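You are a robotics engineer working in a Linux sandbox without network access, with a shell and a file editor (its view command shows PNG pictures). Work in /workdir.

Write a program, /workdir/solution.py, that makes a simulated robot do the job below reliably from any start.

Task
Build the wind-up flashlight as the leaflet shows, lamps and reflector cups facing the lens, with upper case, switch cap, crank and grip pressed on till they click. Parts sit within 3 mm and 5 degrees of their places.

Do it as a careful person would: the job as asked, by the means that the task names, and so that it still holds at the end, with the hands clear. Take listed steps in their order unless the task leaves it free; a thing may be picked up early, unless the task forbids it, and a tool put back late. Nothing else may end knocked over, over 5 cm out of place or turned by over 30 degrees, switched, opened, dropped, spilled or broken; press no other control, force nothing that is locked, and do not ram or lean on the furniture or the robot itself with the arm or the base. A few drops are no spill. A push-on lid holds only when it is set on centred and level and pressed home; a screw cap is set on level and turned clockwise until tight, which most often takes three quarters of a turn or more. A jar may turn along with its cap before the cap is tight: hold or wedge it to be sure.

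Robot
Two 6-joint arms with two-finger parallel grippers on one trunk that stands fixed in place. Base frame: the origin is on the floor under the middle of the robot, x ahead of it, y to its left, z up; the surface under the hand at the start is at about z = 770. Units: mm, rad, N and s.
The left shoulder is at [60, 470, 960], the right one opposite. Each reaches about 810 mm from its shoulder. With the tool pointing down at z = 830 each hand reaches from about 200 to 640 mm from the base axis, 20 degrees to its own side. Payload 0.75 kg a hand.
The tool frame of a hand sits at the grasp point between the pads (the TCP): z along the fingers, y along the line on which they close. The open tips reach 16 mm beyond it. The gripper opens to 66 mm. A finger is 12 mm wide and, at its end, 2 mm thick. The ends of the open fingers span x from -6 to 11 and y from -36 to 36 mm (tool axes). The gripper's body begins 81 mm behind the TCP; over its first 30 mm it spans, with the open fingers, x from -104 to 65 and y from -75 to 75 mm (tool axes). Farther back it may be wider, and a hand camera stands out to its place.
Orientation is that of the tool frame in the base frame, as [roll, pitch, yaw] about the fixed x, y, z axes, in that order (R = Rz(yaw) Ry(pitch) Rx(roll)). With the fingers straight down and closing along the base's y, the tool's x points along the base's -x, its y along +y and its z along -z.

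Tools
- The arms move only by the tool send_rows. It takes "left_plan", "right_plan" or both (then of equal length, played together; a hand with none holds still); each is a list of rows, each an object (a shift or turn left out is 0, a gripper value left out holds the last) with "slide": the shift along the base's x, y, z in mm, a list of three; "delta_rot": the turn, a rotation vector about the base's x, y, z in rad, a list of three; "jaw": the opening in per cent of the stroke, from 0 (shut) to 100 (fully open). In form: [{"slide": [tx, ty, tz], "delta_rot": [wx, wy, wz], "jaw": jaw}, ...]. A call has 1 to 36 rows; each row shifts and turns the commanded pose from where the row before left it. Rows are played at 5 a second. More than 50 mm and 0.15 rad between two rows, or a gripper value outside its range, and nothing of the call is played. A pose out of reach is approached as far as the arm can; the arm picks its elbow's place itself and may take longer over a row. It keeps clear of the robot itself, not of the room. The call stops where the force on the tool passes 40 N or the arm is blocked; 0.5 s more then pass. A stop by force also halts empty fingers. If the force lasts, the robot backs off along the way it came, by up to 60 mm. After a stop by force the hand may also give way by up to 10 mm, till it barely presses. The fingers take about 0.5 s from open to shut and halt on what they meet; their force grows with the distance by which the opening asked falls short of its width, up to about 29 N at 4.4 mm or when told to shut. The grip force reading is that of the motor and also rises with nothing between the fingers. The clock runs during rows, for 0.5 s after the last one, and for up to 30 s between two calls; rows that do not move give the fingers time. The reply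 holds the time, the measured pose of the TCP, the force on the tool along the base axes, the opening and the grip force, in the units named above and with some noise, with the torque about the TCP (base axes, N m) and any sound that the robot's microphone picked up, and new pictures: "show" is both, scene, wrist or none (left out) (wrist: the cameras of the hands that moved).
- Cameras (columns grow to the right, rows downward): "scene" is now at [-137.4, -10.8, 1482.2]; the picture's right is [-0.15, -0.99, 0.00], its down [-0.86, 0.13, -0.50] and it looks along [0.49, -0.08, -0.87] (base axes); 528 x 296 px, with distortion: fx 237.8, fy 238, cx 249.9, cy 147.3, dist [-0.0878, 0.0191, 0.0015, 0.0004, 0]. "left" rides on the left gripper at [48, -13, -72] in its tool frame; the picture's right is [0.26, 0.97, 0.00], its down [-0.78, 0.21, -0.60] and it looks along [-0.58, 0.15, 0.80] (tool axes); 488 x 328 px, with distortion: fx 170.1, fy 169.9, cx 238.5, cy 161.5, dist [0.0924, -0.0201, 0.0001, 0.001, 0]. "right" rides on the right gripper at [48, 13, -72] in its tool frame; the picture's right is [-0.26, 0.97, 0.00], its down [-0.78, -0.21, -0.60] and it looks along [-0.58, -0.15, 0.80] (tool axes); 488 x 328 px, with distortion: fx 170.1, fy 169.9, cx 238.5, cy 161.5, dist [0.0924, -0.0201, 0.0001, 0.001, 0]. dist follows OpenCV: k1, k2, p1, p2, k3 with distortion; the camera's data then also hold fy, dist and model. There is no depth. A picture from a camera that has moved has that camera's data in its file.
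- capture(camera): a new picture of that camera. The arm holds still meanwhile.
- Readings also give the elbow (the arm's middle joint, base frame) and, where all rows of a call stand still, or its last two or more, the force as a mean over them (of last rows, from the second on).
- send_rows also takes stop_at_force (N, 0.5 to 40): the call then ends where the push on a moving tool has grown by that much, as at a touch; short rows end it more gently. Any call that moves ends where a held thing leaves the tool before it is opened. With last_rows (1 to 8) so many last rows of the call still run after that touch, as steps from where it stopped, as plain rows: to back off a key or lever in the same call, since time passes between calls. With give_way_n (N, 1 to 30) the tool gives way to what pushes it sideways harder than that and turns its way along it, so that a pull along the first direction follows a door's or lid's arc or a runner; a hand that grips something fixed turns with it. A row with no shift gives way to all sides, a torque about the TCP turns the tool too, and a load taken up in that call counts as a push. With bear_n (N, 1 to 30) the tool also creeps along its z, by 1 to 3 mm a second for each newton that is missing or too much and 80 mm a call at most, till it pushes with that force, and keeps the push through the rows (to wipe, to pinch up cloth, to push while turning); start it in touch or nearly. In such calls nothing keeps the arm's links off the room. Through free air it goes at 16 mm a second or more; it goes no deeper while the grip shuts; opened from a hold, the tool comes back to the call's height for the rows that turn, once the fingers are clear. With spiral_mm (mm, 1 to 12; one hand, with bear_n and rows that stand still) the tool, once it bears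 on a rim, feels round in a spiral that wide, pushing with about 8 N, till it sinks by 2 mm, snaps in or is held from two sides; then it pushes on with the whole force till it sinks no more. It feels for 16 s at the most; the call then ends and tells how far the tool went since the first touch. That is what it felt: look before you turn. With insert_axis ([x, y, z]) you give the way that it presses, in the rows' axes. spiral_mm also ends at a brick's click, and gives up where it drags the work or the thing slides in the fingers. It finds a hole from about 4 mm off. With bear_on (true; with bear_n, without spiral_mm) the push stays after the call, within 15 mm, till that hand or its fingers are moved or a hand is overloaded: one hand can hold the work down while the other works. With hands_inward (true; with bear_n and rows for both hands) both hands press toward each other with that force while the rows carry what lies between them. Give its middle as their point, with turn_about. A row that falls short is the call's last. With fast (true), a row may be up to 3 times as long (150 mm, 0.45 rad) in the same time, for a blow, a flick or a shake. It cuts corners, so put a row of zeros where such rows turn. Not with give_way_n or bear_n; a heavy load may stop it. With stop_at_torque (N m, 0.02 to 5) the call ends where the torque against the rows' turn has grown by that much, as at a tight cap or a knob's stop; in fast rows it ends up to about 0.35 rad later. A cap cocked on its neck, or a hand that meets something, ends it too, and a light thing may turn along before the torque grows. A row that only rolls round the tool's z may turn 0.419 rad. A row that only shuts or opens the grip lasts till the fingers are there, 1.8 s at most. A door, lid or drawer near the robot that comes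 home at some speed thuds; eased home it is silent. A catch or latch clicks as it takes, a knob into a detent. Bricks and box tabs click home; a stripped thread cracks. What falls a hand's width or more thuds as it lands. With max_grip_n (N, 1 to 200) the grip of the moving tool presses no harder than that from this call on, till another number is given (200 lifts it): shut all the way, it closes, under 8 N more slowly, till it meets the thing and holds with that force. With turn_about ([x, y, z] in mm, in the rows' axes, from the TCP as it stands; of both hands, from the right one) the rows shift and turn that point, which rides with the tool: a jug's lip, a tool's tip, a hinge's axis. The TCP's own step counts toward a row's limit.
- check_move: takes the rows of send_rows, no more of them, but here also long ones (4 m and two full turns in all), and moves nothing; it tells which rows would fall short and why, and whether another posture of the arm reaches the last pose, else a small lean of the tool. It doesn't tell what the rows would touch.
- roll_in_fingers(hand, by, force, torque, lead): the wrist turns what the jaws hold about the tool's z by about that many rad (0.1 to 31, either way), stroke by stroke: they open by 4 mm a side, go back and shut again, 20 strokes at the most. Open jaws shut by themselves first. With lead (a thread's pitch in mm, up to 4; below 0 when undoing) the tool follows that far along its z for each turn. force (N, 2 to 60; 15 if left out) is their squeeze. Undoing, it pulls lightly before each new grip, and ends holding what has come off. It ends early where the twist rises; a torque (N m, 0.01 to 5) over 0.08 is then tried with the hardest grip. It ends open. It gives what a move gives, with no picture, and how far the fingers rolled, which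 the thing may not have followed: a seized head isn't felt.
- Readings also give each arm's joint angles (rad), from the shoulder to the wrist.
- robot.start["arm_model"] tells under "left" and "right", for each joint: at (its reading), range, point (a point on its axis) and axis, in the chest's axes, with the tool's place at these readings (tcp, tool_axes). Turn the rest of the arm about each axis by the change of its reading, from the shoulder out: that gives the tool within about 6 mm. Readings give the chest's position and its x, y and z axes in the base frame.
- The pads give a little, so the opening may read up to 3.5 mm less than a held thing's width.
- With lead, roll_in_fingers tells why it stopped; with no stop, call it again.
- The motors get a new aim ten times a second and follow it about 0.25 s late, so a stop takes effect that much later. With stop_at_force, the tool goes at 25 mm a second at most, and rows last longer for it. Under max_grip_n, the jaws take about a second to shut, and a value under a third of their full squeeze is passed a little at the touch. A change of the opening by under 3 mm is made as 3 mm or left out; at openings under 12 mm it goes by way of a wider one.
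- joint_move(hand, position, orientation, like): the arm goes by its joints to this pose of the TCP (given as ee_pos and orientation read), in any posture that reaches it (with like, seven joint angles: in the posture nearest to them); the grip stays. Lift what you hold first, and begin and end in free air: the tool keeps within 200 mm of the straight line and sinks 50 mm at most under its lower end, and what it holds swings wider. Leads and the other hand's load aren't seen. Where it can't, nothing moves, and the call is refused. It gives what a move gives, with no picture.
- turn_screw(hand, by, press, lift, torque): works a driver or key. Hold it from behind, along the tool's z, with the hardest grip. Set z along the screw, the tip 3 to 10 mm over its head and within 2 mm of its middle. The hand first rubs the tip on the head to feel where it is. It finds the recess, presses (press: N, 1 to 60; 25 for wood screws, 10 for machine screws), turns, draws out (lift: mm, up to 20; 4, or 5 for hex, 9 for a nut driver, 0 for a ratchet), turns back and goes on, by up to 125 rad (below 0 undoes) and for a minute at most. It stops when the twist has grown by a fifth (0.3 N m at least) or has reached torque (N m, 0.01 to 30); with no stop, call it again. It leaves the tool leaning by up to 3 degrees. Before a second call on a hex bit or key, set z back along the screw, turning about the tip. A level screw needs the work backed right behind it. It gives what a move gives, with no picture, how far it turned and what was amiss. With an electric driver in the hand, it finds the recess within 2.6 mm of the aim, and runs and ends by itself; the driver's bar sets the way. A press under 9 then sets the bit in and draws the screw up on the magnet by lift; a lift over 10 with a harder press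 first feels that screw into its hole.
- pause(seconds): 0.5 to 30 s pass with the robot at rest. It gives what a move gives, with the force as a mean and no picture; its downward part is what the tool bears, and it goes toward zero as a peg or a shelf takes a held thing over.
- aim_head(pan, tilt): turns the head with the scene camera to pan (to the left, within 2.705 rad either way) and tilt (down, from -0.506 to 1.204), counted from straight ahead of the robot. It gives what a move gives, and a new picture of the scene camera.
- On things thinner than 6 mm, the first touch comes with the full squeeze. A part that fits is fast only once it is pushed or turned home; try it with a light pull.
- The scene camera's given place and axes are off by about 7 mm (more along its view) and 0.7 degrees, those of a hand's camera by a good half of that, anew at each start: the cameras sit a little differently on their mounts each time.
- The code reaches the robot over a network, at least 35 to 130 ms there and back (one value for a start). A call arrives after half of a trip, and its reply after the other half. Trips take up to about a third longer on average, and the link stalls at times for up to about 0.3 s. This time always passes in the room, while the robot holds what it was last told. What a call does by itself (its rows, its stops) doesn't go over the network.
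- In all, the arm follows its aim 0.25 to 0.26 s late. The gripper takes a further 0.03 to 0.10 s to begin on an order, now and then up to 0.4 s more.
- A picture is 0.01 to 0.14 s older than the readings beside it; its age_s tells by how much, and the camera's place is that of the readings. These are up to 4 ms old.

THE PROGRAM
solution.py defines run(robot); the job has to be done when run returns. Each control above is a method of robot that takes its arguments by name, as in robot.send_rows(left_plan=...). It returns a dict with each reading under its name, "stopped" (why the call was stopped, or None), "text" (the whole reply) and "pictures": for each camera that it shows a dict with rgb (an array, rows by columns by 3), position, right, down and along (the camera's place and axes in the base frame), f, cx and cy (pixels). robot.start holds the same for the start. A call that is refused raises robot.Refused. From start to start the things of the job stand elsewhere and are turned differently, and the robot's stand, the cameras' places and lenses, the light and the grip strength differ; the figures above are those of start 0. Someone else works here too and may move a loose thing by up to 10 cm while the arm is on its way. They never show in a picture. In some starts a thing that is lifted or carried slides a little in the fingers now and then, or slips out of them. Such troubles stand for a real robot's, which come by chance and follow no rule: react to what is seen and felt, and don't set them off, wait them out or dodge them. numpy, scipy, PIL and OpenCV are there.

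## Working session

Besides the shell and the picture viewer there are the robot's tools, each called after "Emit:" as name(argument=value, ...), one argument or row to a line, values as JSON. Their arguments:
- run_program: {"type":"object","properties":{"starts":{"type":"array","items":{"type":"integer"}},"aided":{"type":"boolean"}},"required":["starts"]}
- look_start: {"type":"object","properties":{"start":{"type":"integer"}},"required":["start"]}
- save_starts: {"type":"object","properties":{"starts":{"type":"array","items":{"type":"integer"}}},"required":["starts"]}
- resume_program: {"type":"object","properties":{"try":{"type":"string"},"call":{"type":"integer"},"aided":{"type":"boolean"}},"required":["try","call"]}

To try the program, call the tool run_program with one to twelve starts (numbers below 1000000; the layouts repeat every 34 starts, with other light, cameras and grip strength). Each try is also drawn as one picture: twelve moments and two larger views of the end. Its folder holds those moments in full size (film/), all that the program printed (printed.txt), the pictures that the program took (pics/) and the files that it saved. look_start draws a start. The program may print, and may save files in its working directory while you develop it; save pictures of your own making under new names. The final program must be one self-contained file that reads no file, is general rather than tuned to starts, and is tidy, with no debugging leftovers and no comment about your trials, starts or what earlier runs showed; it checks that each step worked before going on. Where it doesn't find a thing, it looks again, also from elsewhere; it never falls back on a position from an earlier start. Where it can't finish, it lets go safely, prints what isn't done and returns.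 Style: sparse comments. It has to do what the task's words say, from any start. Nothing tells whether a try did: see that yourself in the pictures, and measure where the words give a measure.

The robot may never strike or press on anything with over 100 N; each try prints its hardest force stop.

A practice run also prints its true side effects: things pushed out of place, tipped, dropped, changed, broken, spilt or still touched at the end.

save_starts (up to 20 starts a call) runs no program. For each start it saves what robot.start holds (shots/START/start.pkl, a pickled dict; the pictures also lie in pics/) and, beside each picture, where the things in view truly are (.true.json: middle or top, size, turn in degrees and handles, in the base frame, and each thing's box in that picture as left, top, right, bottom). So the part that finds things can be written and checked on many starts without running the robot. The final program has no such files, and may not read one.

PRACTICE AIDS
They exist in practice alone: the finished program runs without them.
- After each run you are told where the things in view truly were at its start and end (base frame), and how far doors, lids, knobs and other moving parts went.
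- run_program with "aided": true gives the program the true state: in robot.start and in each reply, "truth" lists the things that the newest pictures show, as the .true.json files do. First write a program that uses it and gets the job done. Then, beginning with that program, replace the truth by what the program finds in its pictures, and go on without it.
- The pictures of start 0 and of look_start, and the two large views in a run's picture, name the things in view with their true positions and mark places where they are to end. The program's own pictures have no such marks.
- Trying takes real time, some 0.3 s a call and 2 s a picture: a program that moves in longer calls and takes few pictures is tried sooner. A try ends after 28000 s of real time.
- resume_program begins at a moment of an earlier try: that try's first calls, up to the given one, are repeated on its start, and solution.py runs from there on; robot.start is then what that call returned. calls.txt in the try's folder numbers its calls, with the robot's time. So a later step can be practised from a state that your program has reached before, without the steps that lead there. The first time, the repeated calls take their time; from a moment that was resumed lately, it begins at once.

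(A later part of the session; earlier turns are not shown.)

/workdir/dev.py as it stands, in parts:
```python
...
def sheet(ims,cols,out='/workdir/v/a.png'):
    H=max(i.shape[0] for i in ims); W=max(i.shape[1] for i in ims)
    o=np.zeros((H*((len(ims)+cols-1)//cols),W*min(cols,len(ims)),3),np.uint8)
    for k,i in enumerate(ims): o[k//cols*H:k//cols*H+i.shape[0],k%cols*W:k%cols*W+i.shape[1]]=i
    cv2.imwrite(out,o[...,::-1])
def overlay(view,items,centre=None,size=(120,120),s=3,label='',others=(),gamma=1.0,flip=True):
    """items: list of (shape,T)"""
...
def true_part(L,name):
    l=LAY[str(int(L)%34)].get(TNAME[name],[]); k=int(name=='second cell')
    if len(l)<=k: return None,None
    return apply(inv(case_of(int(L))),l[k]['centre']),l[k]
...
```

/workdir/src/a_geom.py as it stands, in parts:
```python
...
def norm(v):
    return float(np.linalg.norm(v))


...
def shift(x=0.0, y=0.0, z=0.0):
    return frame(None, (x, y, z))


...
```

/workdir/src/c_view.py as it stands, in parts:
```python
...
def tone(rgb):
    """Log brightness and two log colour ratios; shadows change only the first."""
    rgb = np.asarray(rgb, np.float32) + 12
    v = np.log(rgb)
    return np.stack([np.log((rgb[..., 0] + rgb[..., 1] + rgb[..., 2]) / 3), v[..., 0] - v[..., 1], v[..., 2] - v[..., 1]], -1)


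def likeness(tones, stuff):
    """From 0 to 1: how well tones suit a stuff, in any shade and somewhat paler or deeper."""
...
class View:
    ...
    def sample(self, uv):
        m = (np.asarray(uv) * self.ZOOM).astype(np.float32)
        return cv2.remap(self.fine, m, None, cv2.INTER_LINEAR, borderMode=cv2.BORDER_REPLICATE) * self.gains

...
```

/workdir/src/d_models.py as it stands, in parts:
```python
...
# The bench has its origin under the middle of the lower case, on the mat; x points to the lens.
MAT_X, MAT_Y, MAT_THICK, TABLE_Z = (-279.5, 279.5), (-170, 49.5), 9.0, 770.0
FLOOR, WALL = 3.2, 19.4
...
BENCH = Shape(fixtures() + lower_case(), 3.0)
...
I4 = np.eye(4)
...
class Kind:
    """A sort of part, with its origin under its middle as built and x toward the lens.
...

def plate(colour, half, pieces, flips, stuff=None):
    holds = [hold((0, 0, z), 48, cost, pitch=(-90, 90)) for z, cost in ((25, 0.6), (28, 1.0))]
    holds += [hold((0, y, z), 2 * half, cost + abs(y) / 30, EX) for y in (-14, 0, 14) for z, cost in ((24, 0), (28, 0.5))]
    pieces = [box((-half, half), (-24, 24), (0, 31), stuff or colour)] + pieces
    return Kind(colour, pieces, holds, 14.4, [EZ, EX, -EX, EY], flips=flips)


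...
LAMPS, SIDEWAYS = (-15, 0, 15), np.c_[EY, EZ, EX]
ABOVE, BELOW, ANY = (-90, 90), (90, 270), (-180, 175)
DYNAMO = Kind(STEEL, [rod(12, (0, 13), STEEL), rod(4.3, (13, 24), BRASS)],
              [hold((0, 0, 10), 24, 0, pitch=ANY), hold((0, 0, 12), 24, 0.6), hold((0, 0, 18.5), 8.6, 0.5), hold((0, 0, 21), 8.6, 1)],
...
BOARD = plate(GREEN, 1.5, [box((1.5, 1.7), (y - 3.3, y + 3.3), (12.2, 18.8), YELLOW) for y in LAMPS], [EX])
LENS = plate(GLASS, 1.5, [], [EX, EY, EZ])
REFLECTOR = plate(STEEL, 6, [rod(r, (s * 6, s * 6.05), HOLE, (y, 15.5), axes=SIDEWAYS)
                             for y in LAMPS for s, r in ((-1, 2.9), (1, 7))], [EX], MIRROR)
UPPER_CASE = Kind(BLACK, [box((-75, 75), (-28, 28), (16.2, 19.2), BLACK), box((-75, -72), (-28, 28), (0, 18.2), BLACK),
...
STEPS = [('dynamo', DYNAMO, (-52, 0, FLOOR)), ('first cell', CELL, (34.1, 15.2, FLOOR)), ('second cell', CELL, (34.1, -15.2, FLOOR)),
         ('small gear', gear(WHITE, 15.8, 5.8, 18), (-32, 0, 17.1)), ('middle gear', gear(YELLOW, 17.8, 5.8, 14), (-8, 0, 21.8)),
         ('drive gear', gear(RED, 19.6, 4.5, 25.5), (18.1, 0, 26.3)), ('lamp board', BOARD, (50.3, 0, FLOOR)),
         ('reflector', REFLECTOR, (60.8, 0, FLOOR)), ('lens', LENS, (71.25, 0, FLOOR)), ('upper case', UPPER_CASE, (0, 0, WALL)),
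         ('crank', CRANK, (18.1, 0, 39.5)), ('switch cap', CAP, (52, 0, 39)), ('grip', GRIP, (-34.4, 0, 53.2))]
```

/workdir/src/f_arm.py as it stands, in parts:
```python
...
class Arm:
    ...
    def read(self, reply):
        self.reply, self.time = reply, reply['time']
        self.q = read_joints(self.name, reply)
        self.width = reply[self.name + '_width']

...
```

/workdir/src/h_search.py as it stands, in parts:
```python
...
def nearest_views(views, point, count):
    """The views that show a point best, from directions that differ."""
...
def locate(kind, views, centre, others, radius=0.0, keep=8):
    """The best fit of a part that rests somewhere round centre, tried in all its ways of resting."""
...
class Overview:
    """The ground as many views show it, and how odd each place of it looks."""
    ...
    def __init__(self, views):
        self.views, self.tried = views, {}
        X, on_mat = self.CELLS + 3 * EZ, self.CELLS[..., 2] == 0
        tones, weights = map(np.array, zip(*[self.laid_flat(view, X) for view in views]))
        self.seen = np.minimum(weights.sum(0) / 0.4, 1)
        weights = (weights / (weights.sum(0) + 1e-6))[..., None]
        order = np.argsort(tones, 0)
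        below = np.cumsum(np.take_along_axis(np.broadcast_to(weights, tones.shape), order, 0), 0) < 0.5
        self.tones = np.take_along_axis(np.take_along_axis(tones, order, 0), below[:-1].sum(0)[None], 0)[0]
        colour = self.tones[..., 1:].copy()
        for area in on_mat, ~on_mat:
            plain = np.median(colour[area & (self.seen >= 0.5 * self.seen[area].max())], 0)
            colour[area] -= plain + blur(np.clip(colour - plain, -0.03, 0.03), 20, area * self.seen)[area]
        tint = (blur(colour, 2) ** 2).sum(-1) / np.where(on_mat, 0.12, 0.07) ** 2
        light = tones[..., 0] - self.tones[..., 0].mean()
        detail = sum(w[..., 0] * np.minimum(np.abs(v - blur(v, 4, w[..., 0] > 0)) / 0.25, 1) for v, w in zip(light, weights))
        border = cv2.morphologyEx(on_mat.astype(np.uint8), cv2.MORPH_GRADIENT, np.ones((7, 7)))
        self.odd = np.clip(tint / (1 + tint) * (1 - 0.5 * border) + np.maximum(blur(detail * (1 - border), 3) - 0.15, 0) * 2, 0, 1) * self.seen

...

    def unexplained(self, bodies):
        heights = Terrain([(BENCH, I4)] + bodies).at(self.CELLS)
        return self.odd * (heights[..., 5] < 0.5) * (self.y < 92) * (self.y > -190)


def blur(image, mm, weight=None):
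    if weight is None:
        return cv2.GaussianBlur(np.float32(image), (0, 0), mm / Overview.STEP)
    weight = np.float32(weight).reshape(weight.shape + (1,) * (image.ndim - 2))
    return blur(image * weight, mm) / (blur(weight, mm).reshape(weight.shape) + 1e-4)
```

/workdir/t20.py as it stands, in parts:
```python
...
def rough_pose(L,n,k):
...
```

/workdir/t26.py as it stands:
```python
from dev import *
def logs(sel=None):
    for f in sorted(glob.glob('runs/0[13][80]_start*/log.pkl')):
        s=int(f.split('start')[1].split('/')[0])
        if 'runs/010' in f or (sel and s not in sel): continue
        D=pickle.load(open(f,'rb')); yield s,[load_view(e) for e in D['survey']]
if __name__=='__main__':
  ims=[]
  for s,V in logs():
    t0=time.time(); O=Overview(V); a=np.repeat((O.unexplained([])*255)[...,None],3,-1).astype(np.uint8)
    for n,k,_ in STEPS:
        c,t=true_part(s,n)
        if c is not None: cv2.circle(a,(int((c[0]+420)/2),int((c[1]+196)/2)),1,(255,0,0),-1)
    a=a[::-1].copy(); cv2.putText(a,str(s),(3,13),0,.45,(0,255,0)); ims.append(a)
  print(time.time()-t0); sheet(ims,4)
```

View /workdir/v/a.png

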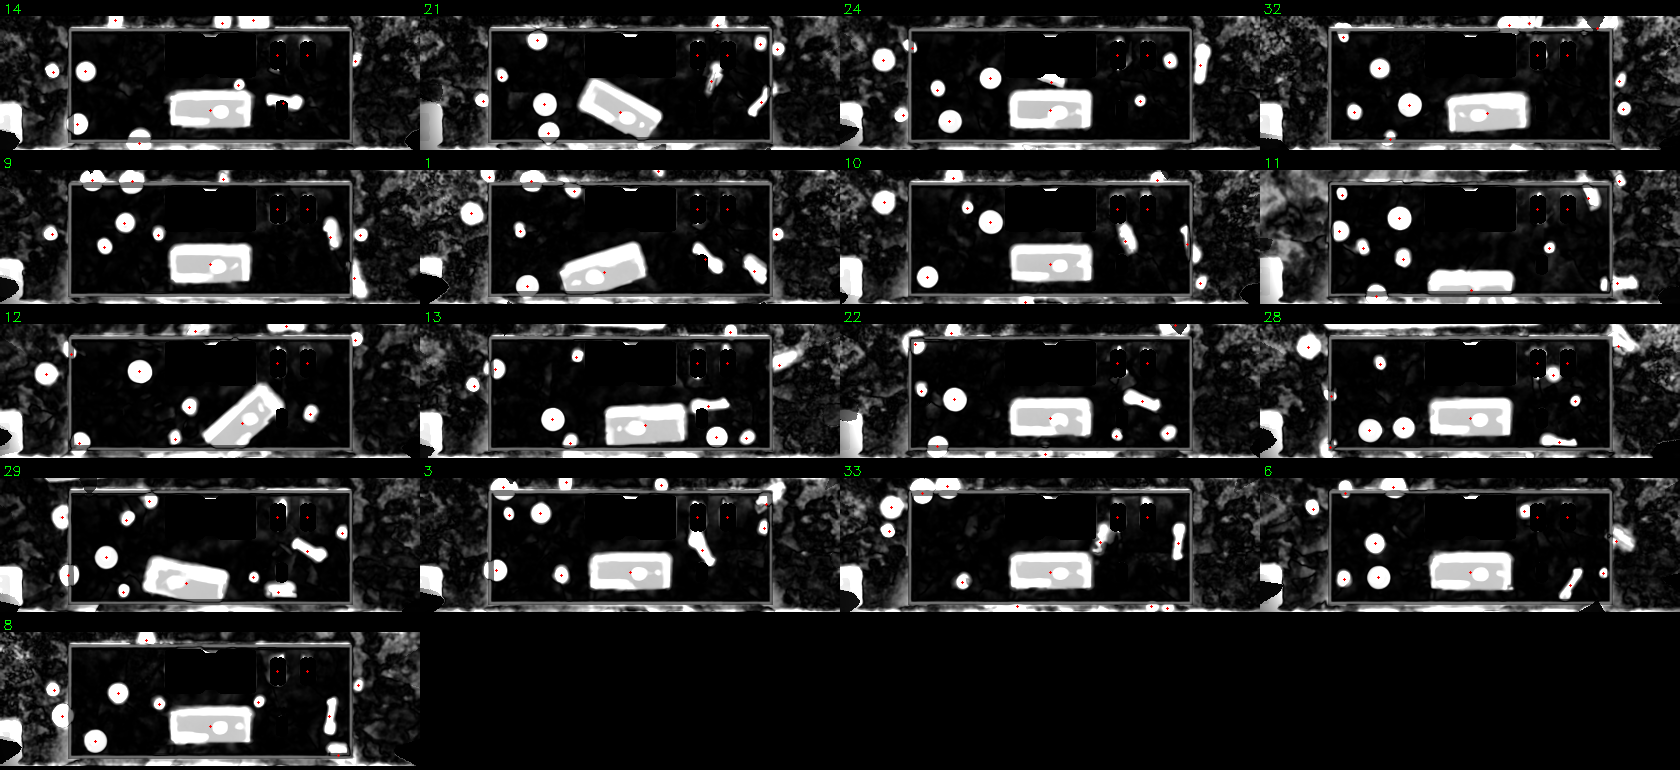

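```bash
cd /workdir; export OMP_NUM_THREADS=1; python - <<'E'
s=open('src/h_search.py').read()
a=s.index("    def unexplained(self, bodies):"); b=s.index("def blur(image")
s=s[:a]+'''    def unexplained(self, bodies):
        odd = self.odd * (self.x > -365) * (self.y < 90) * (self.y > TABLE_EDGE + 1)
        for X in (apply(T, corners_of(piece)) for shape, T in bodies + [(BENCH, I4)] for piece in shape.pieces if piece['stuff'] != MAT):
            hull = cv2.convexHull(np.rint((X[:, :2] - self.CELLS[0, 0, :2]) / self.STEP).astype(np.int32))
            cv2.polylines(cv2.fillConvexPoly(odd, hull, 0), [hull], True, 0, 5)
        return odd

    def candidates(self, kind, bodies):
        """Odd places of about a kind's colour and size, the likeliest first."""
        odd = self.unexplained(bodies)
        suits = max(likeness(self.tones, stuff) for stuff in [kind.colour])
        size = 0.45 * kind.radius
        heat = blur(odd * (0.1 + suits), size) - 0.6 * blur(odd, 2 * size + 4) * blur(0.1 + suits, size)
        spots = []
        while heat.max() > 0.01 and len(spots) < 12:
            j, i = np.unravel_index(heat.argmax(), heat.shape)
            spots.append(self.CELLS[j, i] + EZ * kind.size.min() / 2)
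            cv2.circle(heat, (int(i), int(j)), int((0.6 * kind.radius + 8) / self.STEP), 0, -1)
        return spots


'''+s[b:]
s=s.replace("""        border = cv2.morphologyEx(on_mat.astype(np.uint8), cv2.MORPH_GRADIENT, np.ones((7, 7)))
""","""        border = cv2.morphologyEx(on_mat.astype(np.uint8), cv2.MORPH_GRADIENT, np.ones((7, 7))) | (self.y < TABLE_EDGE + 8)
""")
open('src/h_search.py','w').write(s)
s=open('src/d_models.py').read()
s=s.replace("MAT_X, MAT_Y, MAT_THICK, TABLE_Z = (-279.5, 279.5), (-170, 49.5), 9.0, 770.0","MAT_X, MAT_Y, MAT_THICK, TABLE_EDGE, TABLE_Z = (-279.5, 279.5), (-170, 49.5), 9.0, -190.0, 770.0")
open('src/d_models.py','w').write(s)
E
cat > t27.py <<'E'
from t26 import *
from t20 import rough_pose
ORDER=['upper case','drive gear','middle gear','first cell','second cell','switch cap','small gear','dynamo','crank','reflector','grip']
K={n:k for n,k,_ in STEPS}
for s,V in logs():
    O=Overview(V); B=[(BOARD.shape,shift(135,0,0)),(LENS.shape,shift(195,0,0))]; out=[]
    for n in ORDER:
        c,t=true_part(s,n)
        if c is None: out.append(n[:5]+':?'); continue
        C=O.candidates(K[n],B); d=[norm((x-c)[:2]) for x in C]
        r=[i for i,x in enumerate(d) if x<8+0.45*K[n].radius]
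        out.append('%s:%s'%(n[:5],'%d(%.0f)'%(r[0],d[r[0]]) if r else 'MISS%.0f'%min(d)))
        B.append((K[n].shape,rough_pose(s,n,K[n])))
    print(s,' '.join(out))
E
python t27.py
```

```text
14 upper:0(6) drive:0(6) middl:0(6) first:1(0) secon:0(3) switc:0(1) small:1(2) dynam:MISS41 crank:2(20) refle:0(5) grip:0(4)
21 upper:0(5) drive:0(1) middl:0(5) first:0(4) secon:0(1) switc:0(3) small:0(1) dynam:MISS92 crank:9(4) refle:2(17) grip:0(2)
24 upper:0(6) drive:0(1) middl:0(2) first:0(4) secon:0(7) switc:0(1) small:0(3) dynam:5(1) crank:0(2) refle:0(7) grip:0(1)
32 upper:0(2) drive:0(7) middl:0(6) first:2(10) secon:0(1) switc:0(2) small:1(4) dynam:1(2) crank:2(11) refle:0(6) grip:0(1)
9 upper:0(3) drive:0(4) middl:0(5) first:1(3) secon:0(4) switc:0(1) small:1(3) dynam:2(2) crank:0(17) refle:0(12) grip:0(1)
1 upper:0(2) drive:0(4) middl:0(7) first:0(6) secon:0(0) switc:0(2) small:0(1) dynam:8(3) crank:0(23) refle:0(4) grip:0(4)
10 upper:0(2) drive:0(1) middl:0(2) first:1(5) secon:0(2) switc:0(3) small:0(0) dynam:7(3) crank:4(8) refle:1(10) grip:0(1)
11 upper:0(21) drive:0(1) middl:0(2) first:1(2) secon:0(4) switc:0(1) small:0(2) dynam:0(1) crank:0(6) refle:0(8) grip:0(3)
12 upper:0(11) drive:0(1) middl:0(3) first:1(3) secon:0(8) switc:0(1) small:1(5) dynam:4(1) crank:0(10) refle:0(9) grip:0(2)
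13 upper:0(4) drive:0(1) middl:0(2) first:1(1) secon:0(2) switc:0(3) small:0(4) dynam:1(6) crank:4(7) refle:0(13) grip:0(0)
22 upper:0(2) drive:0(5) middl:0(8) first:0(4) secon:0(1) switc:0(3) small:0(8) dynam:8(3) crank:1(18) refle:1(18) grip:0(1)
28 upper:0(8) drive:0(1) middl:0(3) first:1(7) secon:0(2) switc:0(2) small:0(1) dynam:1(13) crank:1(8) refle:1(14) grip:0(3)
29 upper:0(9) drive:0(0) middl:0(7) first:0(5) secon:0(8) switc:0(3) small:0(3) dynam:MISS197 crank:1(12) refle:0(6) grip:0(2)
3 upper:0(2) drive:0(4) middl:0(4) first:1(2) secon:0(4) switc:0(4) small:0(2) dynam:1(2) crank:0(19) refle:2(13) grip:0(3)
33 upper:0(2) drive:0(3) middl:0(15) first:1(4) secon:0(5) switc:0(1) small:0(2) dynam:4(4) crank:1(19) refle:0(17) grip:0(3)
6 upper:0(6) drive:0(1) middl:0(5) first:1(13) secon:0(5) switc:0(2) small:0(3) dynam:0(3) crank:MISS43 refle:0(11) grip:0(1)
8 upper:0(4) drive:0(7) middl:0(3) first:1(2) secon:0(4) switc:0(1) small:0(2) dynam:MISS242 crank:1(16) refle:0(7) grip:0(0)
```

```bash
cd /workdir; export OMP_NUM_THREADS=1; cat > t28.py <<'E'
from t26 import *
ORDER=['upper case','drive gear','middle gear','first cell','second cell','switch cap','small gear','crank','reflector','dynamo','grip']
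K={n:k for n,k,_ in STEPS}
def dist(s,n,c):
    names=['first cell','second cell'] if 'cell' in n else [n]
    return min([norm(c-t) for t in (true_part(s,m)[0] for m in names) if t is not None]+[999])
for s,V in logs([int(x) for x in sys.argv[1].split(',')]):
    O=Overview(V); B=[(BOARD.shape,shift(135,0,0)),(LENS.shape,shift(195,0,0))]; out=[]; left=list(ORDER); tried={n:[] for n in ORDER}; t0=time.time()
    for depth in range(5):
        for n in list(left):
            k=K[n]; C=[c for c in O.candidates(k,B) if all(norm(c-d)>8 for d in tried[n])]
            if not C: continue
            tried[n].append(C[0]); W=nearest_views(V,C[0],3)
            f=locate(k,W,C[0],[(BENCH,I4),(TABLE_TOP,I4)]+B,6,4); d=dist(s,n,apply(f.T,k.middle))
            out.append('%s:%.2f/%.0f%s'%(n[:4],f.score,f.count,'' if d<3.5 else '(X%.0f)'%d))
            if d<3.5: left.remove(n); B.append((k.shape,f.T))
    print(s,' '.join(out),left,'%.0fs'%(time.time()-t0),flush=True)
E
(python t28.py 14,21,24,32,9,1,10,11,12 > /tmp/a.txt &  python t28.py 13,22,28,29,3,33,6,8 > /tmp/b.txt; wait); cat /tmp/a.txt /tmp/b.txt
```

```text
14 uppe:0.59/1269 driv:0.36/374 midd:0.24/269 firs:0.31/114 seco:0.28/135 swit:0.69/108 smal:0.15/229(X345) cran:0.12/411(X390) refl:0.22/408(X354) dyna:0.13/239(X291) grip:0.39/136 smal:0.41/330 cran:0.11/371(X189) refl:0.56/506 dyna:0.23/248(X220) cran:0.14/299(X444) dyna:0.16/272(X191) cran:0.45/482 dyna:0.22/206(X342) dyna:0.16/234(X252) ['dynamo'] 30s
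21 uppe:0.58/1140 driv:0.47/307 midd:0.29/375 firs:0.34/102 seco:0.33/119 swit:0.31/96 smal:0.47/216 cran:0.15/431(X378) refl:0.30/422(X108) dyna:0.19/199(X98) grip:0.28/132 cran:0.22/222(X184) refl:0.28/521(X106) dyna:0.22/224(X191) cran:0.47/438 refl:0.27/581(X147) dyna:0.17/120(X255) refl:0.35/567(X14) dyna:0.17/118(X75) refl:0.21/740(X286) dyna:0.32/199(X361) ['reflector', 'dynamo'] 36s
24 uppe:0.41/866 driv:0.47/267 midd:0.20/351 firs:0.35/119 seco:0.34/108 swit:0.64/122 smal:0.40/289 cran:0.51/406 refl:0.39/464(X24) dyna:0.22/248(X472) grip:0.35/152 refl:0.14/519(X227) dyna:0.14/245(X247) refl:0.38/288(X29) dyna:0.36/278 refl:0.28/301(X26) refl:0.37/668(X383) ['reflector'] 26s
32 uppe:0.44/989 driv:0.42/323 midd:0.28/252 firs:0.30/120 seco:0.33/57 swit:0.27/107 smal:0.22/121(X459) cran:0.46/241 refl:0.19/654(X314) dyna:0.17/264(X97) grip:0.38/135 smal:0.38/328 refl:0.15/674(X407) dyna:0.43/195 refl:0.38/663 [] 22s
9 uppe:0.45/989 driv:0.25/305 midd:0.28/89 firs:0.32/128 seco:0.22/152 swit:0.30/96 smal:0.24/187(X476) cran:0.54/381 refl:0.21/387(X421) dyna:0.17/177(X64) grip:0.24/102 smal:0.36/214 refl:0.60/609 dyna:0.31/301 [] 20s
1 uppe:0.53/1292 driv:0.45/309 midd:0.35/248 firs:0.32/128 seco:0.32/136 swit:0.33/80 smal:0.58/255 cran:0.56/530 refl:0.54/563 dyna:0.23/189(X174) grip:0.28/141 dyna:0.21/159(X502) dyna:0.40/200 [] 18s
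10 uppe:0.52/858 driv:0.40/264 midd:0.25/351 firs:0.26/130 seco:0.27/152 swit:0.33/76 smal:0.34/230 cran:0.20/308(X98) refl:0.43/494(X150) dyna:0.23/151(X530) grip:0.43/97 cran:0.52/372 refl:0.49/540 dyna:0.17/182(X566) dyna:0.17/151(X572) dyna:0.34/193 [] 23s
11 uppe:0.40/849 driv:0.36/361 midd:0.26/275 firs:0.42/121 seco:0.30/155 swit:0.68/96 smal:0.35/301 cran:0.45/352 refl:0.15/714(X386) dyna:0.38/297 grip:0.42/103 refl:0.46/495(X4) refl:0.60/295 [] 22s
12 uppe:0.58/1372 driv:0.41/335 midd:0.06/201(X10) firs:0.32/121 seco:0.25/125 swit:0.35/50 smal:0.21/189(X513) cran:0.60/400 refl:0.25/560(X312) dyna:0.25/182(X293) grip:0.30/124 midd:0.04/228(X221) smal:0.49/240 refl:0.55/436 dyna:0.51/279 midd:0.15/232 [] 21s
13 uppe:0.50/841 driv:0.36/354 midd:0.25/303 firs:0.32/128 seco:0.34/152 swit:0.40/69 smal:0.54/253 cran:0.17/410(X270) refl:0.17/926(X440) dyna:0.24/203(X359) grip:0.37/135 cran:0.14/420(X443) refl:0.35/653(X157) dyna:0.40/352 cran:0.22/371(X211) refl:0.36/645(X156) cran:0.20/260(X109) refl:0.52/446 cran:0.21/377(X208) ['crank'] 37s
22 uppe:0.46/658 driv:0.33/290 midd:0.18/293 firs:0.32/92 seco:0.35/101 swit:0.56/158 smal:0.44/254 cran:0.15/443(X471) refl:0.28/633(X167) dyna:0.22/216(X209) grip:0.29/122 cran:0.42/479 refl:0.31/388(X9) dyna:0.17/125(X357) refl:0.20/713(X297) dyna:0.14/165(X109) refl:0.33/649(X107) dyna:0.13/183(X85) refl:0.28/495(X307) dyna:0.23/131(X486) ['reflector', 'dynamo'] 31s
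28 uppe:0.51/1319 driv:0.42/208 midd:0.26/344 firs:0.33/126 seco:0.32/99 swit:0.63/123 smal:0.56/291 cran:0.17/420(X461) refl:0.31/618(X230) dyna:0.21/229(X474) grip:0.31/125 cran:0.20/334(X459) refl:0.20/702(X605) dyna:0.38/178 cran:0.40/360 refl:0.31/613(X505) refl:0.49/508 [] 36s
29 uppe:0.55/1215 driv:0.39/326 midd:0.34/257 firs:0.35/122 seco:0.33/146 swit:0.55/122 smal:0.50/201 cran:0.13/451(X112) refl:0.42/580 dyna:0.25/275(X355) grip:0.28/105 cran:0.40/440 dyna:0.17/192(X250) dyna:0.17/111(X497) dyna:0.22/187(X259) dyna:0.22/125(X204) ['dynamo'] 23s
3 uppe:0.50/1046 driv:0.29/187 midd:0.35/307 firs:0.36/101 seco:0.25/132 swit:0.35/95 smal:0.45/283 cran:0.43/410 refl:0.12/675(X447) dyna:0.44/290 grip:0.43/180 refl:0.31/469(X9) refl:0.53/482 [] 22s
33 uppe:0.50/1072 driv:0.33/265 midd:0.34/216 firs:0.32/121 seco:0.29/122 swit:0.33/58(X6) smal:0.52/258 cran:0.16/425(X546) refl:0.42/511 dyna:0.25/247(X437) grip:0.34/119 swit:0.10/81(X214) cran:0.51/389 dyna:0.45/215 swit:0.34/75 [] 21s
6 uppe:0.52/1070 driv:0.45/276 midd:0.33/204 firs:0.28/98 seco:0.36/135 swit:0.55/116 smal:0.49/225 cran:0.27/119(X229) refl:0.20/572(X547) dyna:0.39/270 grip:0.38/160 cran:0.11/584(X252) refl:0.40/514 cran:0.12/446(X214) cran:0.22/176(X199) cran:0.10/358(X487) ['crank'] 32s
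8 uppe:0.55/865 driv:0.46/192 midd:0.34/287 firs:0.31/114 seco:0.30/155 swit:0.57/125 smal:0.41/335 cran:0.11/225(X526) refl:0.39/365(X5) dyna:0.33/166(X413) grip:0.40/101 cran:0.43/346 refl:0.38/545 dyna:0.14/240(X268) dyna:0.12/152(X259) dyna:0.14/238(X278) dyna:0.26/127(X517) ['dynamo'] 24s
```

```bash
cd /workdir; export OMP_NUM_THREADS=1; cat > t29.py <<'E'
from t26 import *
from t20 import rough_pose
K={n:k for n,k,_ in STEPS}; ims=[]
for s,V in logs([14,21,24,22,29,8,13,6,28,32]):
    O=Overview(V); B=[(BOARD.shape,shift(135,0,0)),(LENS.shape,shift(195,0,0))]
    for n in ['upper case','drive gear','middle gear','first cell','second cell','switch cap','small gear']: B.append((K[n].shape,rough_pose(s,n,K[n])))
    a=np.repeat((O.unexplained(B)*255)[...,None],3,-1).astype(np.uint8); a=cv2.resize(a,None,fx=2,fy=2)
    for n,col in (('dynamo',(255,0,0)),('crank',(0,200,0)),('reflector',(0,0,255)),('grip',(255,0,255))):
        c,t=true_part(s,n); cv2.circle(a,(int((c[0]+420)),int((c[1]+196))),2,col,-1)
    a=a[::-1].copy(); cv2.putText(a,str(s),(3,13),0,.45,(0,255,0)); ims.append(a)
sheet(ims,2)
E
python t29.py
```

```text
(no output)
```

View /workdir/v/a.png

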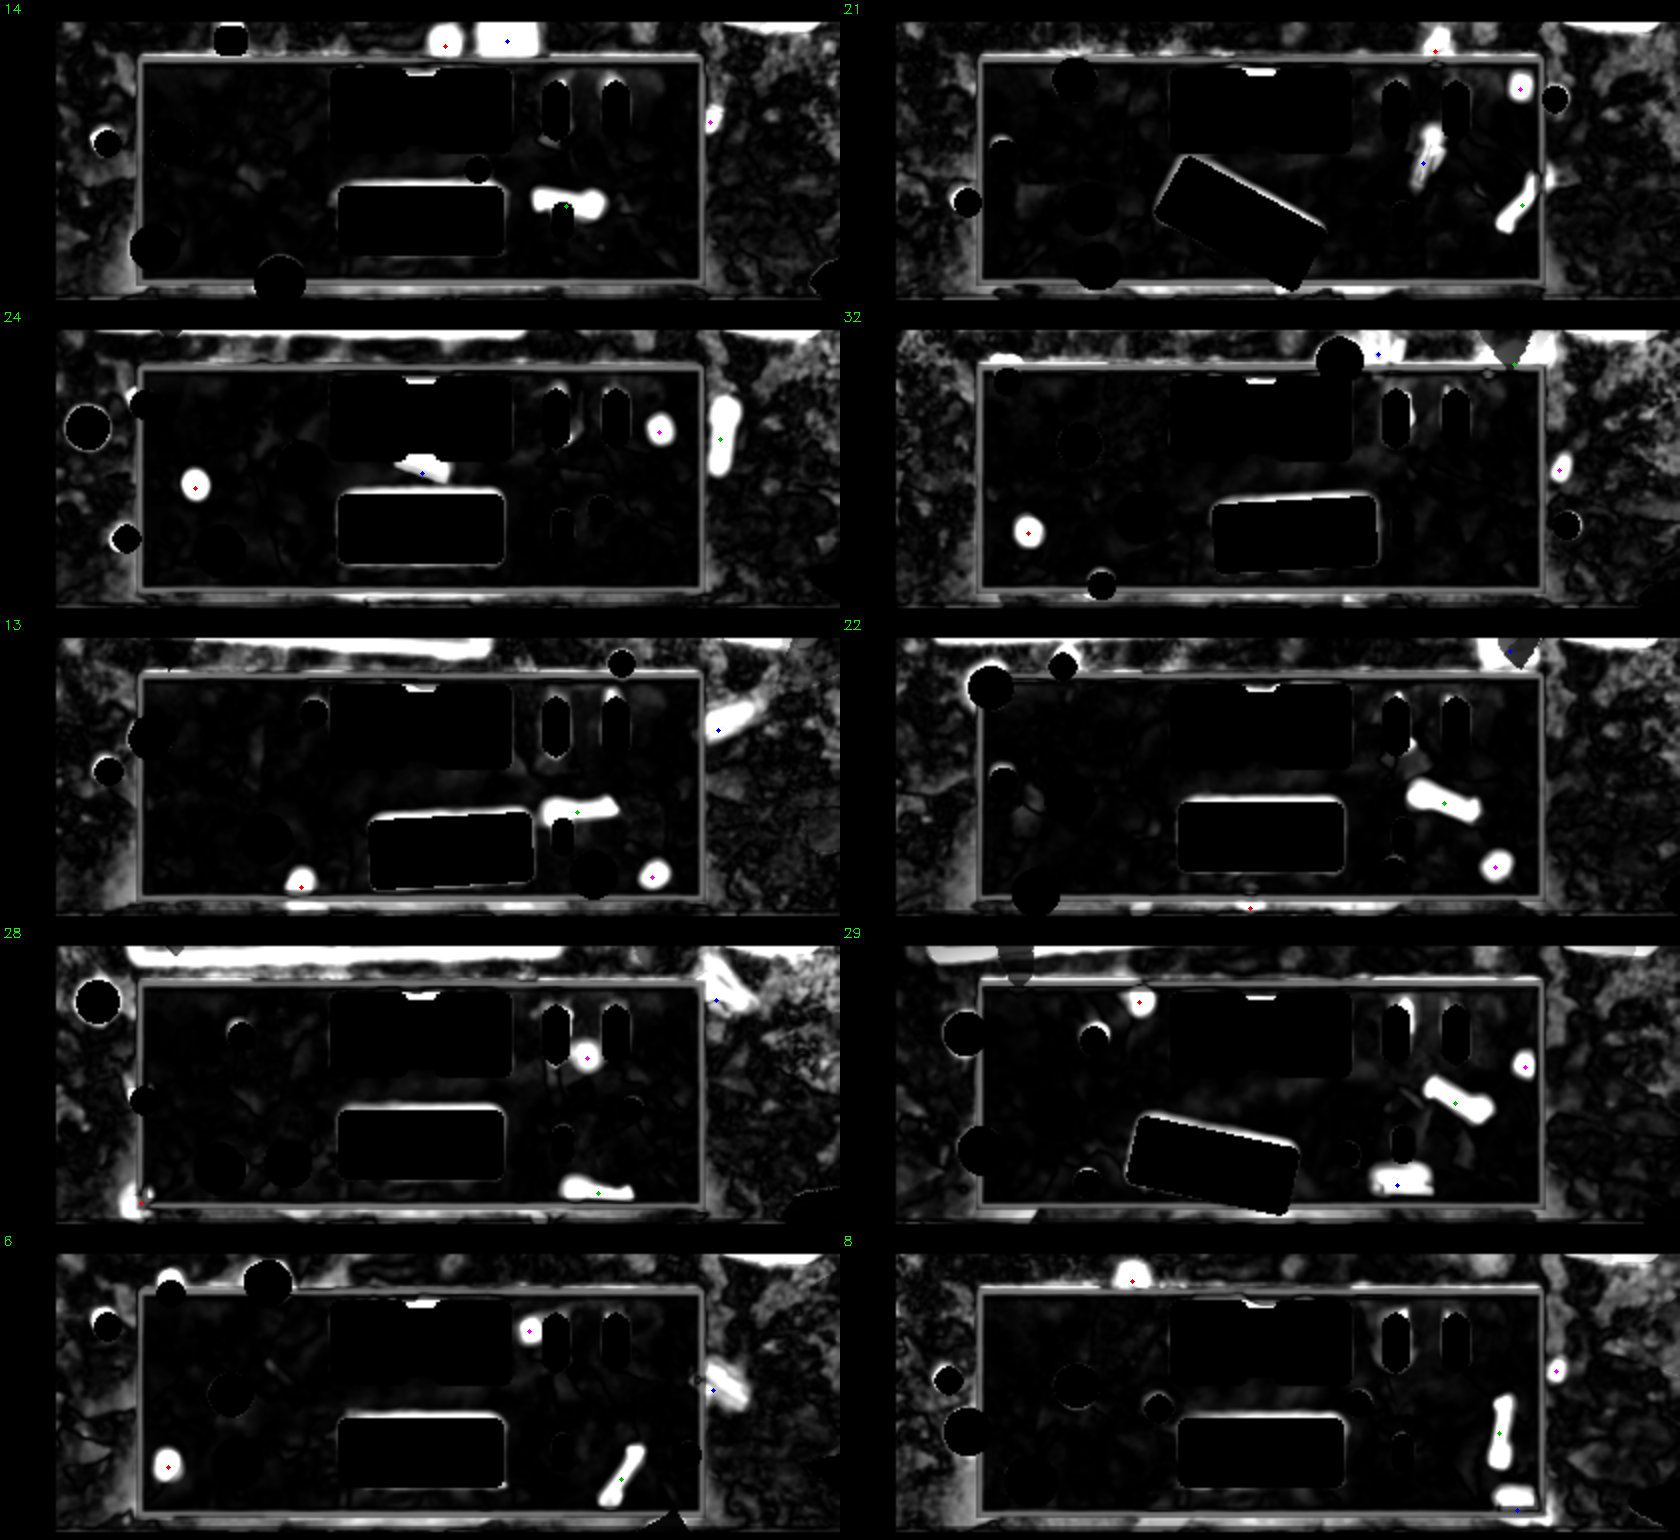

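```bash
cd /workdir; export OMP_NUM_THREADS=1; python - <<'E'
s=open('src/h_search.py').read()
a=s.index("    def unexplained(self, bodies):"); b=s.index("def blur(image")
s=s[:a]+'''    def footprint(self, bodies, margin):
        mask = np.zeros(self.x.shape, np.uint8)
        for X in (apply(T, corners_of(piece)) for shape, T in bodies for piece in shape.pieces if piece['stuff'] != MAT):
            cv2.fillConvexPoly(mask, cv2.convexHull(np.rint((X[:, :2] - self.CELLS[0, 0, :2]) / self.STEP).astype(np.int32)), 1)
        return cv2.distanceTransform(1 - mask, cv2.DIST_L2, 3) * self.STEP <= margin

    def unexplained(self, bodies):
        odd = np.clip((self.odd - 0.45) / 0.4, 0, 1) * (self.x > -365) * (self.y < 90) * (self.y > TABLE_EDGE + 1)
        bars = cv2.morphologyEx(odd, cv2.MORPH_OPEN, np.ones((1, 45))) * (self.CELLS[..., 2] < 0)
        return (odd - bars) * ~self.footprint(bodies + [(BENCH, I4)], 5)

    def candidates(self, kind, bodies):
        """Odd places of about a kind's colour and size, the likeliest first."""
        odd, size = self.unexplained(bodies), 0.45 * kind.radius
        colour = np.minimum(2 * blur(odd * likeness(self.tones, kind.colour), size) / (blur(odd, size) + 0.05), 1)
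        heat = (blur(odd, size) - 0.7 * blur(odd, 2 * size + 2)) * (0.15 + colour)
        spots = []
        while heat.max() > 0.005 and len(spots) < 12:
            j, i = np.unravel_index(heat.argmax(), heat.shape)
            near = (odd > 0.5) & (np.hypot(self.x - self.x[j, i], self.y - self.y[j, i]) < 1.3 * kind.radius)
            pieces = cv2.connectedComponents(near.astype(np.uint8))[1]
            if pieces[j, i]:
                i, j = np.rint(cv2.minAreaRect(np.argwhere(pieces == pieces[j, i])[:, ::-1].copy())[0]).astype(int)
            spots.append(self.CELLS[j, i] + EZ * kind.size.min() / 2)
            for centre in (i, j), np.unravel_index(heat.argmax(), heat.shape)[::-1]:
                cv2.circle(heat, tuple(map(int, centre)), int((0.6 * kind.radius + 8) / self.STEP), 0, -1)
        return spots

    def fills(self, kind, T, bodies):
        """From -1 to 1: how well a part at T fills an odd place, without oddness left round it."""
        inner, middle, outer = (self.footprint([(kind.shape, T)], margin) for margin in (0, 5, 11))
        return self.odd[inner].mean() - self.unexplained(bodies)[outer & ~middle].mean()


'''+s[b:]
open('src/h_search.py','w').write(s)
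s=open('src/d_models.py').read()
s=s.replace("DYNAMO = Kind(STEEL,","DYNAMO = Kind(BRASS,").replace("REFLECTOR = plate(STEEL, 6,","REFLECTOR = plate(MIRROR, 6,").replace("for y in LAMPS for s, r in ((-1, 2.9), (1, 7))], [EX], MIRROR)","for y in LAMPS for s, r in ((-1, 2.9), (1, 7))], [EX])").replace("def plate(colour, half, pieces, flips, stuff=None):","def plate(colour, half, pieces, flips):").replace("stuff or colour)]","colour)]")
open('src/d_models.py','w').write(s)
s=open('t28.py').read()
s=s.replace("'crank','reflector','dynamo','grip']","'crank','grip','dynamo','reflector']").replace("%.2f/%.0f%s'%(n[:4],f.score,f.count,","%.0f/%.0f%s'%(n[:3],100*f.score,100*O.fills(k,f.T,B),")
open('t28.py','w').write(s)
E
(python t28.py 14,21,24,32,9,1,10,11,12 > /tmp/a.txt &  python t28.py 13,22,28,29,3,33,6,8 > /tmp/b.txt; wait); cat /tmp/a.txt /tmp/b.txt
```

```text
14 upp:64/55 dri:36/72 mid:24/75 fir:31/74 sec:28/71 swi:69/76 sma:41/100 cra:15/50(X189) gri:38/86 dyn:30/75 ref:55/89 cra:45/80 [] 19s
21 upp:58/56 dri:47/100 mid:29/82 fir:34/73 sec:33/91 swi:31/86 sma:47/92 cra:17/58(X141) gri:28/99 dyn:21/42(X8) ref:21/42(X110) cra:47/71 dyn:23/91(X357) ref:48/54 dyn:15/86(X162) dyn:20/95(X367) dyn:29/57 [] 24s
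24 upp:41/44 dri:47/99 mid:20/100 fir:35/74 sec:34/47 swi:64/100 sma:40/82 cra:51/76 gri:35/96 dyn:36/97 ref:38/48(X17) ref:29/76(X24) ref:34/86(X383) ref:38/32 [] 19s
32 upp:48/60 dri:42/100 mid:28/56 fir:30/93 sec:13/64(X4) swi:27/91 sma:38/100 cra:37/54(X10) gri:38/94 dyn:17/55(X400) ref:38/46 sec:15/85(X346) cra:9/52(X538) dyn:13/64(X395) sec:32/45 cra:45/39 dyn:31/63(X545) dyn:14/79(X385) dyn:43/99 [] 22s
9 upp:45/44 dri:25/65 mid:28/62 fir:31/77 sec:22/92 swi:30/88 sma:36/100 cra:54/47 gri:23/84 dyn:32/95 ref:60/51 [] 15s
1 upp:53/38 dri:44/83 mid:35/57 fir:32/89 sec:32/65 swi:33/96 sma:58/81 cra:49/84 gri:28/86 dyn:40/76 ref:54/66 [] 15s
10 upp:52/53 dri:40/100 mid:25/100 fir:26/97 sec:27/61 swi:32/58 sma:34/54 cra:18/50(X103) gri:44/98 dyn:34/71 ref:49/46 cra:52/40 [] 18s
11 upp:39/13 dri:35/100 mid:25/72 fir:43/94 sec:30/87 swi:68/100 sma:36/91 cra:45/58 gri:42/85 dyn:15/46(X180) ref:15/70(X386) dyn:10/28(X171) ref:55/50 dyn:12/88(X206) dyn:26/21(X396) dyn:11/17(X194) ['dynamo'] 20s
12 upp:58/54 dri:40/100 mid:12/68 fir:25/88 sec:33/43 swi:37/82 sma:17/68(X297) cra:16/36(X469) gri:31/94 dyn:50/98 ref:25/50(X312) sma:49/85 cra:60/74 ref:55/61 [] 21s
13 upp:50/48 dri:36/100 mid:25/97 fir:32/79 sec:34/94 swi:38/84 sma:15/47(X589) cra:15/9(X434) gri:37/95 dyn:19/29(X448) ref:42/52 sma:54/73 cra:53/82 dyn:23/73(X467) dyn:16/71(X278) dyn:21/61(X448) dyn:22/80(X515) ['dynamo'] 21s
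22 upp:46/51 dri:34/100 mid:12/70 fir:23/89 sec:32/53 swi:56/96 sma:18/58(X505) cra:19/16(X447) gri:29/94 dyn:17/56(X357) ref:30/68(X165) sma:13/78(X449) cra:42/81 dyn:20/28(X344) ref:57/34 sma:44/20 dyn:15/35(X295) dyn:25/55(X341) dyn:18/68(X349) ['dynamo'] 22s
28 upp:47/55 dri:42/99 mid:25/100 fir:33/92 sec:32/49 swi:62/100 sma:56/58 cra:16/42(X462) gri:31/81 dyn:15/43(X622) ref:49/36 cra:48/83 dyn:17/-7(X635) dyn:18/44(X306) dyn:19/70(X706) dyn:18/-7(X635) ['dynamo'] 21s
29 upp:55/51 dri:39/98 mid:34/77 fir:33/74 sec:32/91 swi:55/100 sma:50/79 cra:12/11(X113) gri:28/91 dyn:45/92 ref:42/62 cra:37/83 [] 17s
3 upp:50/56 dri:34/63 mid:35/77 fir:36/91 sec:24/79 swi:35/87 sma:45/100 cra:43/76 gri:46/90 dyn:16/-1(X484) ref:28/59(X73) dyn:18/31(X448) ref:13/61(X441) dyn:19/80(X496) ref:53/26 dyn:44/97 [] 21s
33 upp:50/57 dri:32/68 mid:33/57 fir:34/75 sec:30/78 swi:30/83 sma:53/71 cra:51/98 gri:33/59 dyn:46/91 ref:41/62 [] 15s
6 upp:48/48 dri:45/99 mid:34/57 fir:28/69 sec:37/26 swi:56/91 sma:49/100 cra:10/18(X127) gri:37/96 dyn:16/47(X550) ref:40/32 cra:11/49(X462) dyn:22/57(X549) cra:30/86 dyn:17/37(X228) dyn:11/25(X256) dyn:15/64(X185) ['dynamo'] 25s
8 upp:55/57 dri:46/99 mid:34/73 fir:32/82 sec:30/99 swi:59/100 sma:41/99 cra:43/99 gri:40/93 dyn:33/63 ref:39/19(X4) ref:32/68(X284) ref:42/19(X4) ref:25/82(X257) ref:27/82(X255) ['reflector'] 22s
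```

```bash
cd /workdir; export OMP_NUM_THREADS=1; python - <<'E'
s=open('src/h_search.py').read()
a=s.index("    def unexplained(self, bodies):"); b=s.index("def blur(image")
s=s[:a]+'''    def blobs(self, bodies):
        """Masks of the odd places that none of the bodies explains, the plainest first."""
        odd = self.odd * (self.x > -365) * (self.y < 90) * (self.y > TABLE_EDGE + 1) * ~self.footprint(bodies + [(BENCH, I4)], 4)
        masks, taken = [], np.zeros(odd.shape, bool)
        for level in 0.8, 0.6:
            solid = (odd > level).astype(np.uint8)
            solid -= cv2.morphologyEx(solid, cv2.MORPH_OPEN, np.ones((1, 45))) * (self.CELLS[..., 2] < 0)
            joined = cv2.morphologyEx(cv2.morphologyEx(solid, cv2.MORPH_OPEN, np.ones((3, 3))), cv2.MORPH_CLOSE, np.ones((5, 5)))
            count, labels = cv2.connectedComponents(joined)
            fresh = [labels == k for k in range(1, count) if not taken[labels == k].any()]
            masks += [(mask, level) for mask in fresh]
            taken |= joined > 0
        return masks

    def candidates(self, kind, bodies):
        """Odd places of about a kind's colour and size, the likeliest first."""
        colour, spots = likeness(self.tones, kind.colour), []
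        small, middle, large = np.sort(kind.size)
        for mask, level in self.blobs(bodies):
            whole = self.CELLS[mask]
            own = self.CELLS[mask & (colour > 0.3)]
            for cells in [whole] + [own] * (8 < len(own) < 0.6 * len(whole)):
                centre, size, _ = cv2.minAreaRect(np.float32(cells[:, :2]))
                length, area = max(size) + self.STEP, len(cells) * self.STEP ** 2
                cost = (np.log(length / (large + 5)) / 0.35) ** 2 + (np.log(area / np.clip(area, 0.8 * small * large, 1.5 * middle * large + 200)) / 0.5) ** 2
                cost += 12 * (0.8 - level) - 2 * np.log(0.03 + colour[mask].sum() / len(cells)) + 1.5 * (cells is own)
                spots.append((cost, np.r_[centre, whole[:, 2].max() + small / 2]))
        return [spot for cost, spot in sorted(spots, key=lambda s: s[0]) if cost < 16]


'''+s[b:]
open('src/h_search.py','w').write(s)
s=open('src/d_models.py').read()
s=s.replace("DYNAMO = Kind(BRASS,","DYNAMO = Kind(STEEL,")
open('src/d_models.py','w').write(s)
s=open('t27.py').read()
s=s.replace("'dynamo','crank','reflector','grip']","'crank','grip','dynamo','reflector']").replace("min(d)","min(d+[999])").replace("'%s:%s'%(n[:5],","'%s:%s'%(n[:3],").replace("'%d(%.0f)'%(r[0],d[r[0]])","'%d/%d(%.0f)'%(r[0],len(d),d[r[0]])")
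open('t27.py','w').write(s)
E
python t27.py
```

```text
14 upp:0/3(15) dri:0/13(4) mid:0/12(7) fir:2/10(3) sec:0/9(4) swi:0/11(1) sma:0/9(0) cra:0/8(3) gri:0/9(4) dyn:0/8(6) ref:1/4(1)
21 upp:0/1(3) dri:0/15(0) mid:0/15(6) fir:0/13(5) sec:0/12(3) swi:0/13(1) sma:0/13(3) cra:0/10(4) gri:0/15(2) dyn:2/10(9) ref:MISS23
24 upp:0/2(21) dri:0/9(0) mid:0/10(1) fir:0/9(4) sec:MISS16 swi:0/6(1) sma:0/8(0) cra:0/7(6) gri:0/11(2) dyn:0/5(3) ref:1/3(4)
32 upp:0/2(4) dri:0/11(0) mid:MISS22 fir:4/13(9) sec:1/12(2) swi:0/11(2) sma:1/14(1) cra:MISS29 gri:0/14(2) dyn:0/8(1) ref:1/8(7)
9 upp:0/3(1) dri:0/12(10) mid:0/11(9) fir:2/11(3) sec:0/9(4) swi:0/7(1) sma:1/8(1) cra:0/6(11) gri:0/10(3) dyn:0/5(3) ref:0/5(9)
1 upp:0/3(8) dri:0/12(6) mid:0/13(10) fir:0/14(6) sec:0/14(2) swi:0/11(1) sma:0/14(0) cra:0/6(4) gri:0/14(2) dyn:0/10(4) ref:0/9(3)
10 upp:0/1(3) dri:0/13(1) mid:0/12(0) fir:1/12(7) sec:0/10(2) swi:0/13(3) sma:1/10(2) cra:MISS27 gri:0/10(0) dyn:0/5(7) ref:0/6(9)
11 upp:0/1(20) dri:0/14(1) mid:0/15(5) fir:1/18(3) sec:0/16(2) swi:0/19(0) sma:0/15(4) cra:0/6(15) gri:0/20(3) dyn:0/11(1) ref:1/6(9)
12 upp:0/2(4) dri:0/11(1) mid:0/14(9) fir:1/15(3) sec:10/13(13) swi:0/12(4) sma:0/11(1) cra:0/8(2) gri:1/16(1) dyn:0/11(1) ref:1/7(10)
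13 upp:0/2(3) dri:0/15(0) mid:0/15(3) fir:0/17(2) sec:0/16(4) swi:0/13(3) sma:0/15(8) cra:0/10(3) gri:0/15(2) dyn:0/9(7) ref:0/7(15)
22 upp:0/2(2) dri:0/12(0) mid:0/13(12) fir:1/13(6) sec:0/13(2) swi:0/11(3) sma:1/15(11) cra:0/7(3) gri:1/14(1) dyn:2/8(2) ref:1/6(18)
28 upp:0/3(3) dri:0/11(1) mid:0/15(6) fir:2/16(13) sec:0/14(3) swi:0/14(1) sma:1/14(2) cra:0/8(5) gri:1/15(4) dyn:0/11(13) ref:1/8(14)
29 upp:0/3(4) dri:0/14(0) mid:0/16(10) fir:0/16(3) sec:0/15(5) swi:0/18(1) sma:0/17(5) cra:0/9(3) gri:0/18(3) dyn:0/13(2) ref:0/9(7)
3 upp:0/2(3) dri:0/14(11) mid:0/14(8) fir:1/12(3) sec:0/13(3) swi:0/14(2) sma:0/12(0) cra:0/9(6) gri:0/12(4) dyn:0/9(1) ref:4/6(13)
33 upp:0/2(4) dri:0/12(14) mid:0/12(14) fir:1/12(4) sec:0/11(4) swi:0/12(1) sma:0/12(1) cra:0/8(3) gri:0/14(2) dyn:0/8(3) ref:1/7(15)
6 upp:0/2(2) dri:0/12(0) mid:0/12(8) fir:MISS15 sec:1/13(5) swi:0/11(1) sma:0/13(1) cra:0/8(3) gri:0/12(1) dyn:0/9(2) ref:1/8(14)
8 upp:0/2(3) dri:0/14(0) mid:0/13(6) fir:1/16(1) sec:0/14(4) swi:0/15(0) sma:0/11(1) cra:0/6(1) gri:0/15(0) dyn:1/9(7) ref:2/5(13)
```

```bash
cd /workdir; export OMP_NUM_THREADS=1; cat > t30.py <<'E'
from t26 import *
from t20 import rough_pose
K={n:k for n,k,_ in STEPS}; ims=[]
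for s,V in logs([12,22,24,14,13,8]):
  for n in ['middle gear','small gear']:
    T=rough_pose(s,n,K[n]); c=apply(T,K[n].middle)
    for v in nearest_views(V,c,3):
        ims.append(overlay(v,[],v.see(c),(60,60),2.5,str(s)))
        if n=='middle gear': print(s,np.median(tone(v.sample(v.see(apply(T,np.array([[[12*np.cos(a),12*np.sin(a),3.3] for a in range(7)]])))))[0],0)-[5.15,0,0],v.gains,end=' | ')
    print()
sheet(ims,12)
E
python t30.py | grep .
```

```text
14 [ 0.44 -0.01 -0.22] [1.23 1.19 1.26] | 14 [-0.03  0.14 -1.11] [1.23 1.19 1.26] | 14 [ 0.23 -0.03 -0.59] [0.93 0.97 1.04] | 
24 [ 0.37 -0.06 -0.09] [0.92 0.98 1.1 ] | 24 [ 0.24 -0.06 -0.55] [0.92 0.98 1.1 ] | 24 [ 0.22 -0.06 -0.64] [0.92 0.98 1.1 ] | 
12 [ 0.44 -0.03  0.09] [0.95 0.98 1.09] | 12 [ 0.32 -0.03 -0.3 ] [0.95 0.98 1.09] | 12 [ 0.31 -0.03 -0.34] [0.95 0.98 1.09] | 
13 [ 0.19  0.08 -0.83] [1.09 1.06 1.13] | 13 [ 0.34 -0.   -0.2 ] [1.09 1.06 1.13] | 13 [ 0.21  0.06 -0.82] [1.09 1.1  1.2 ] | 
22 [ 0.32 -0.01 -0.51] [1.03 1.04 1.12] | 22 [ 0.26 -0.03 -0.33] [0.9  0.93 1.01] | 
8 [ 0.19  0.08 -0.88] [1.09 1.09 1.19] | 8 [-0.4   0.17 -1.17] [1.09 1.09 1.19] | 8 [ 0.29  0.04 -0.77] [1.09 1.09 1.19] | 
```

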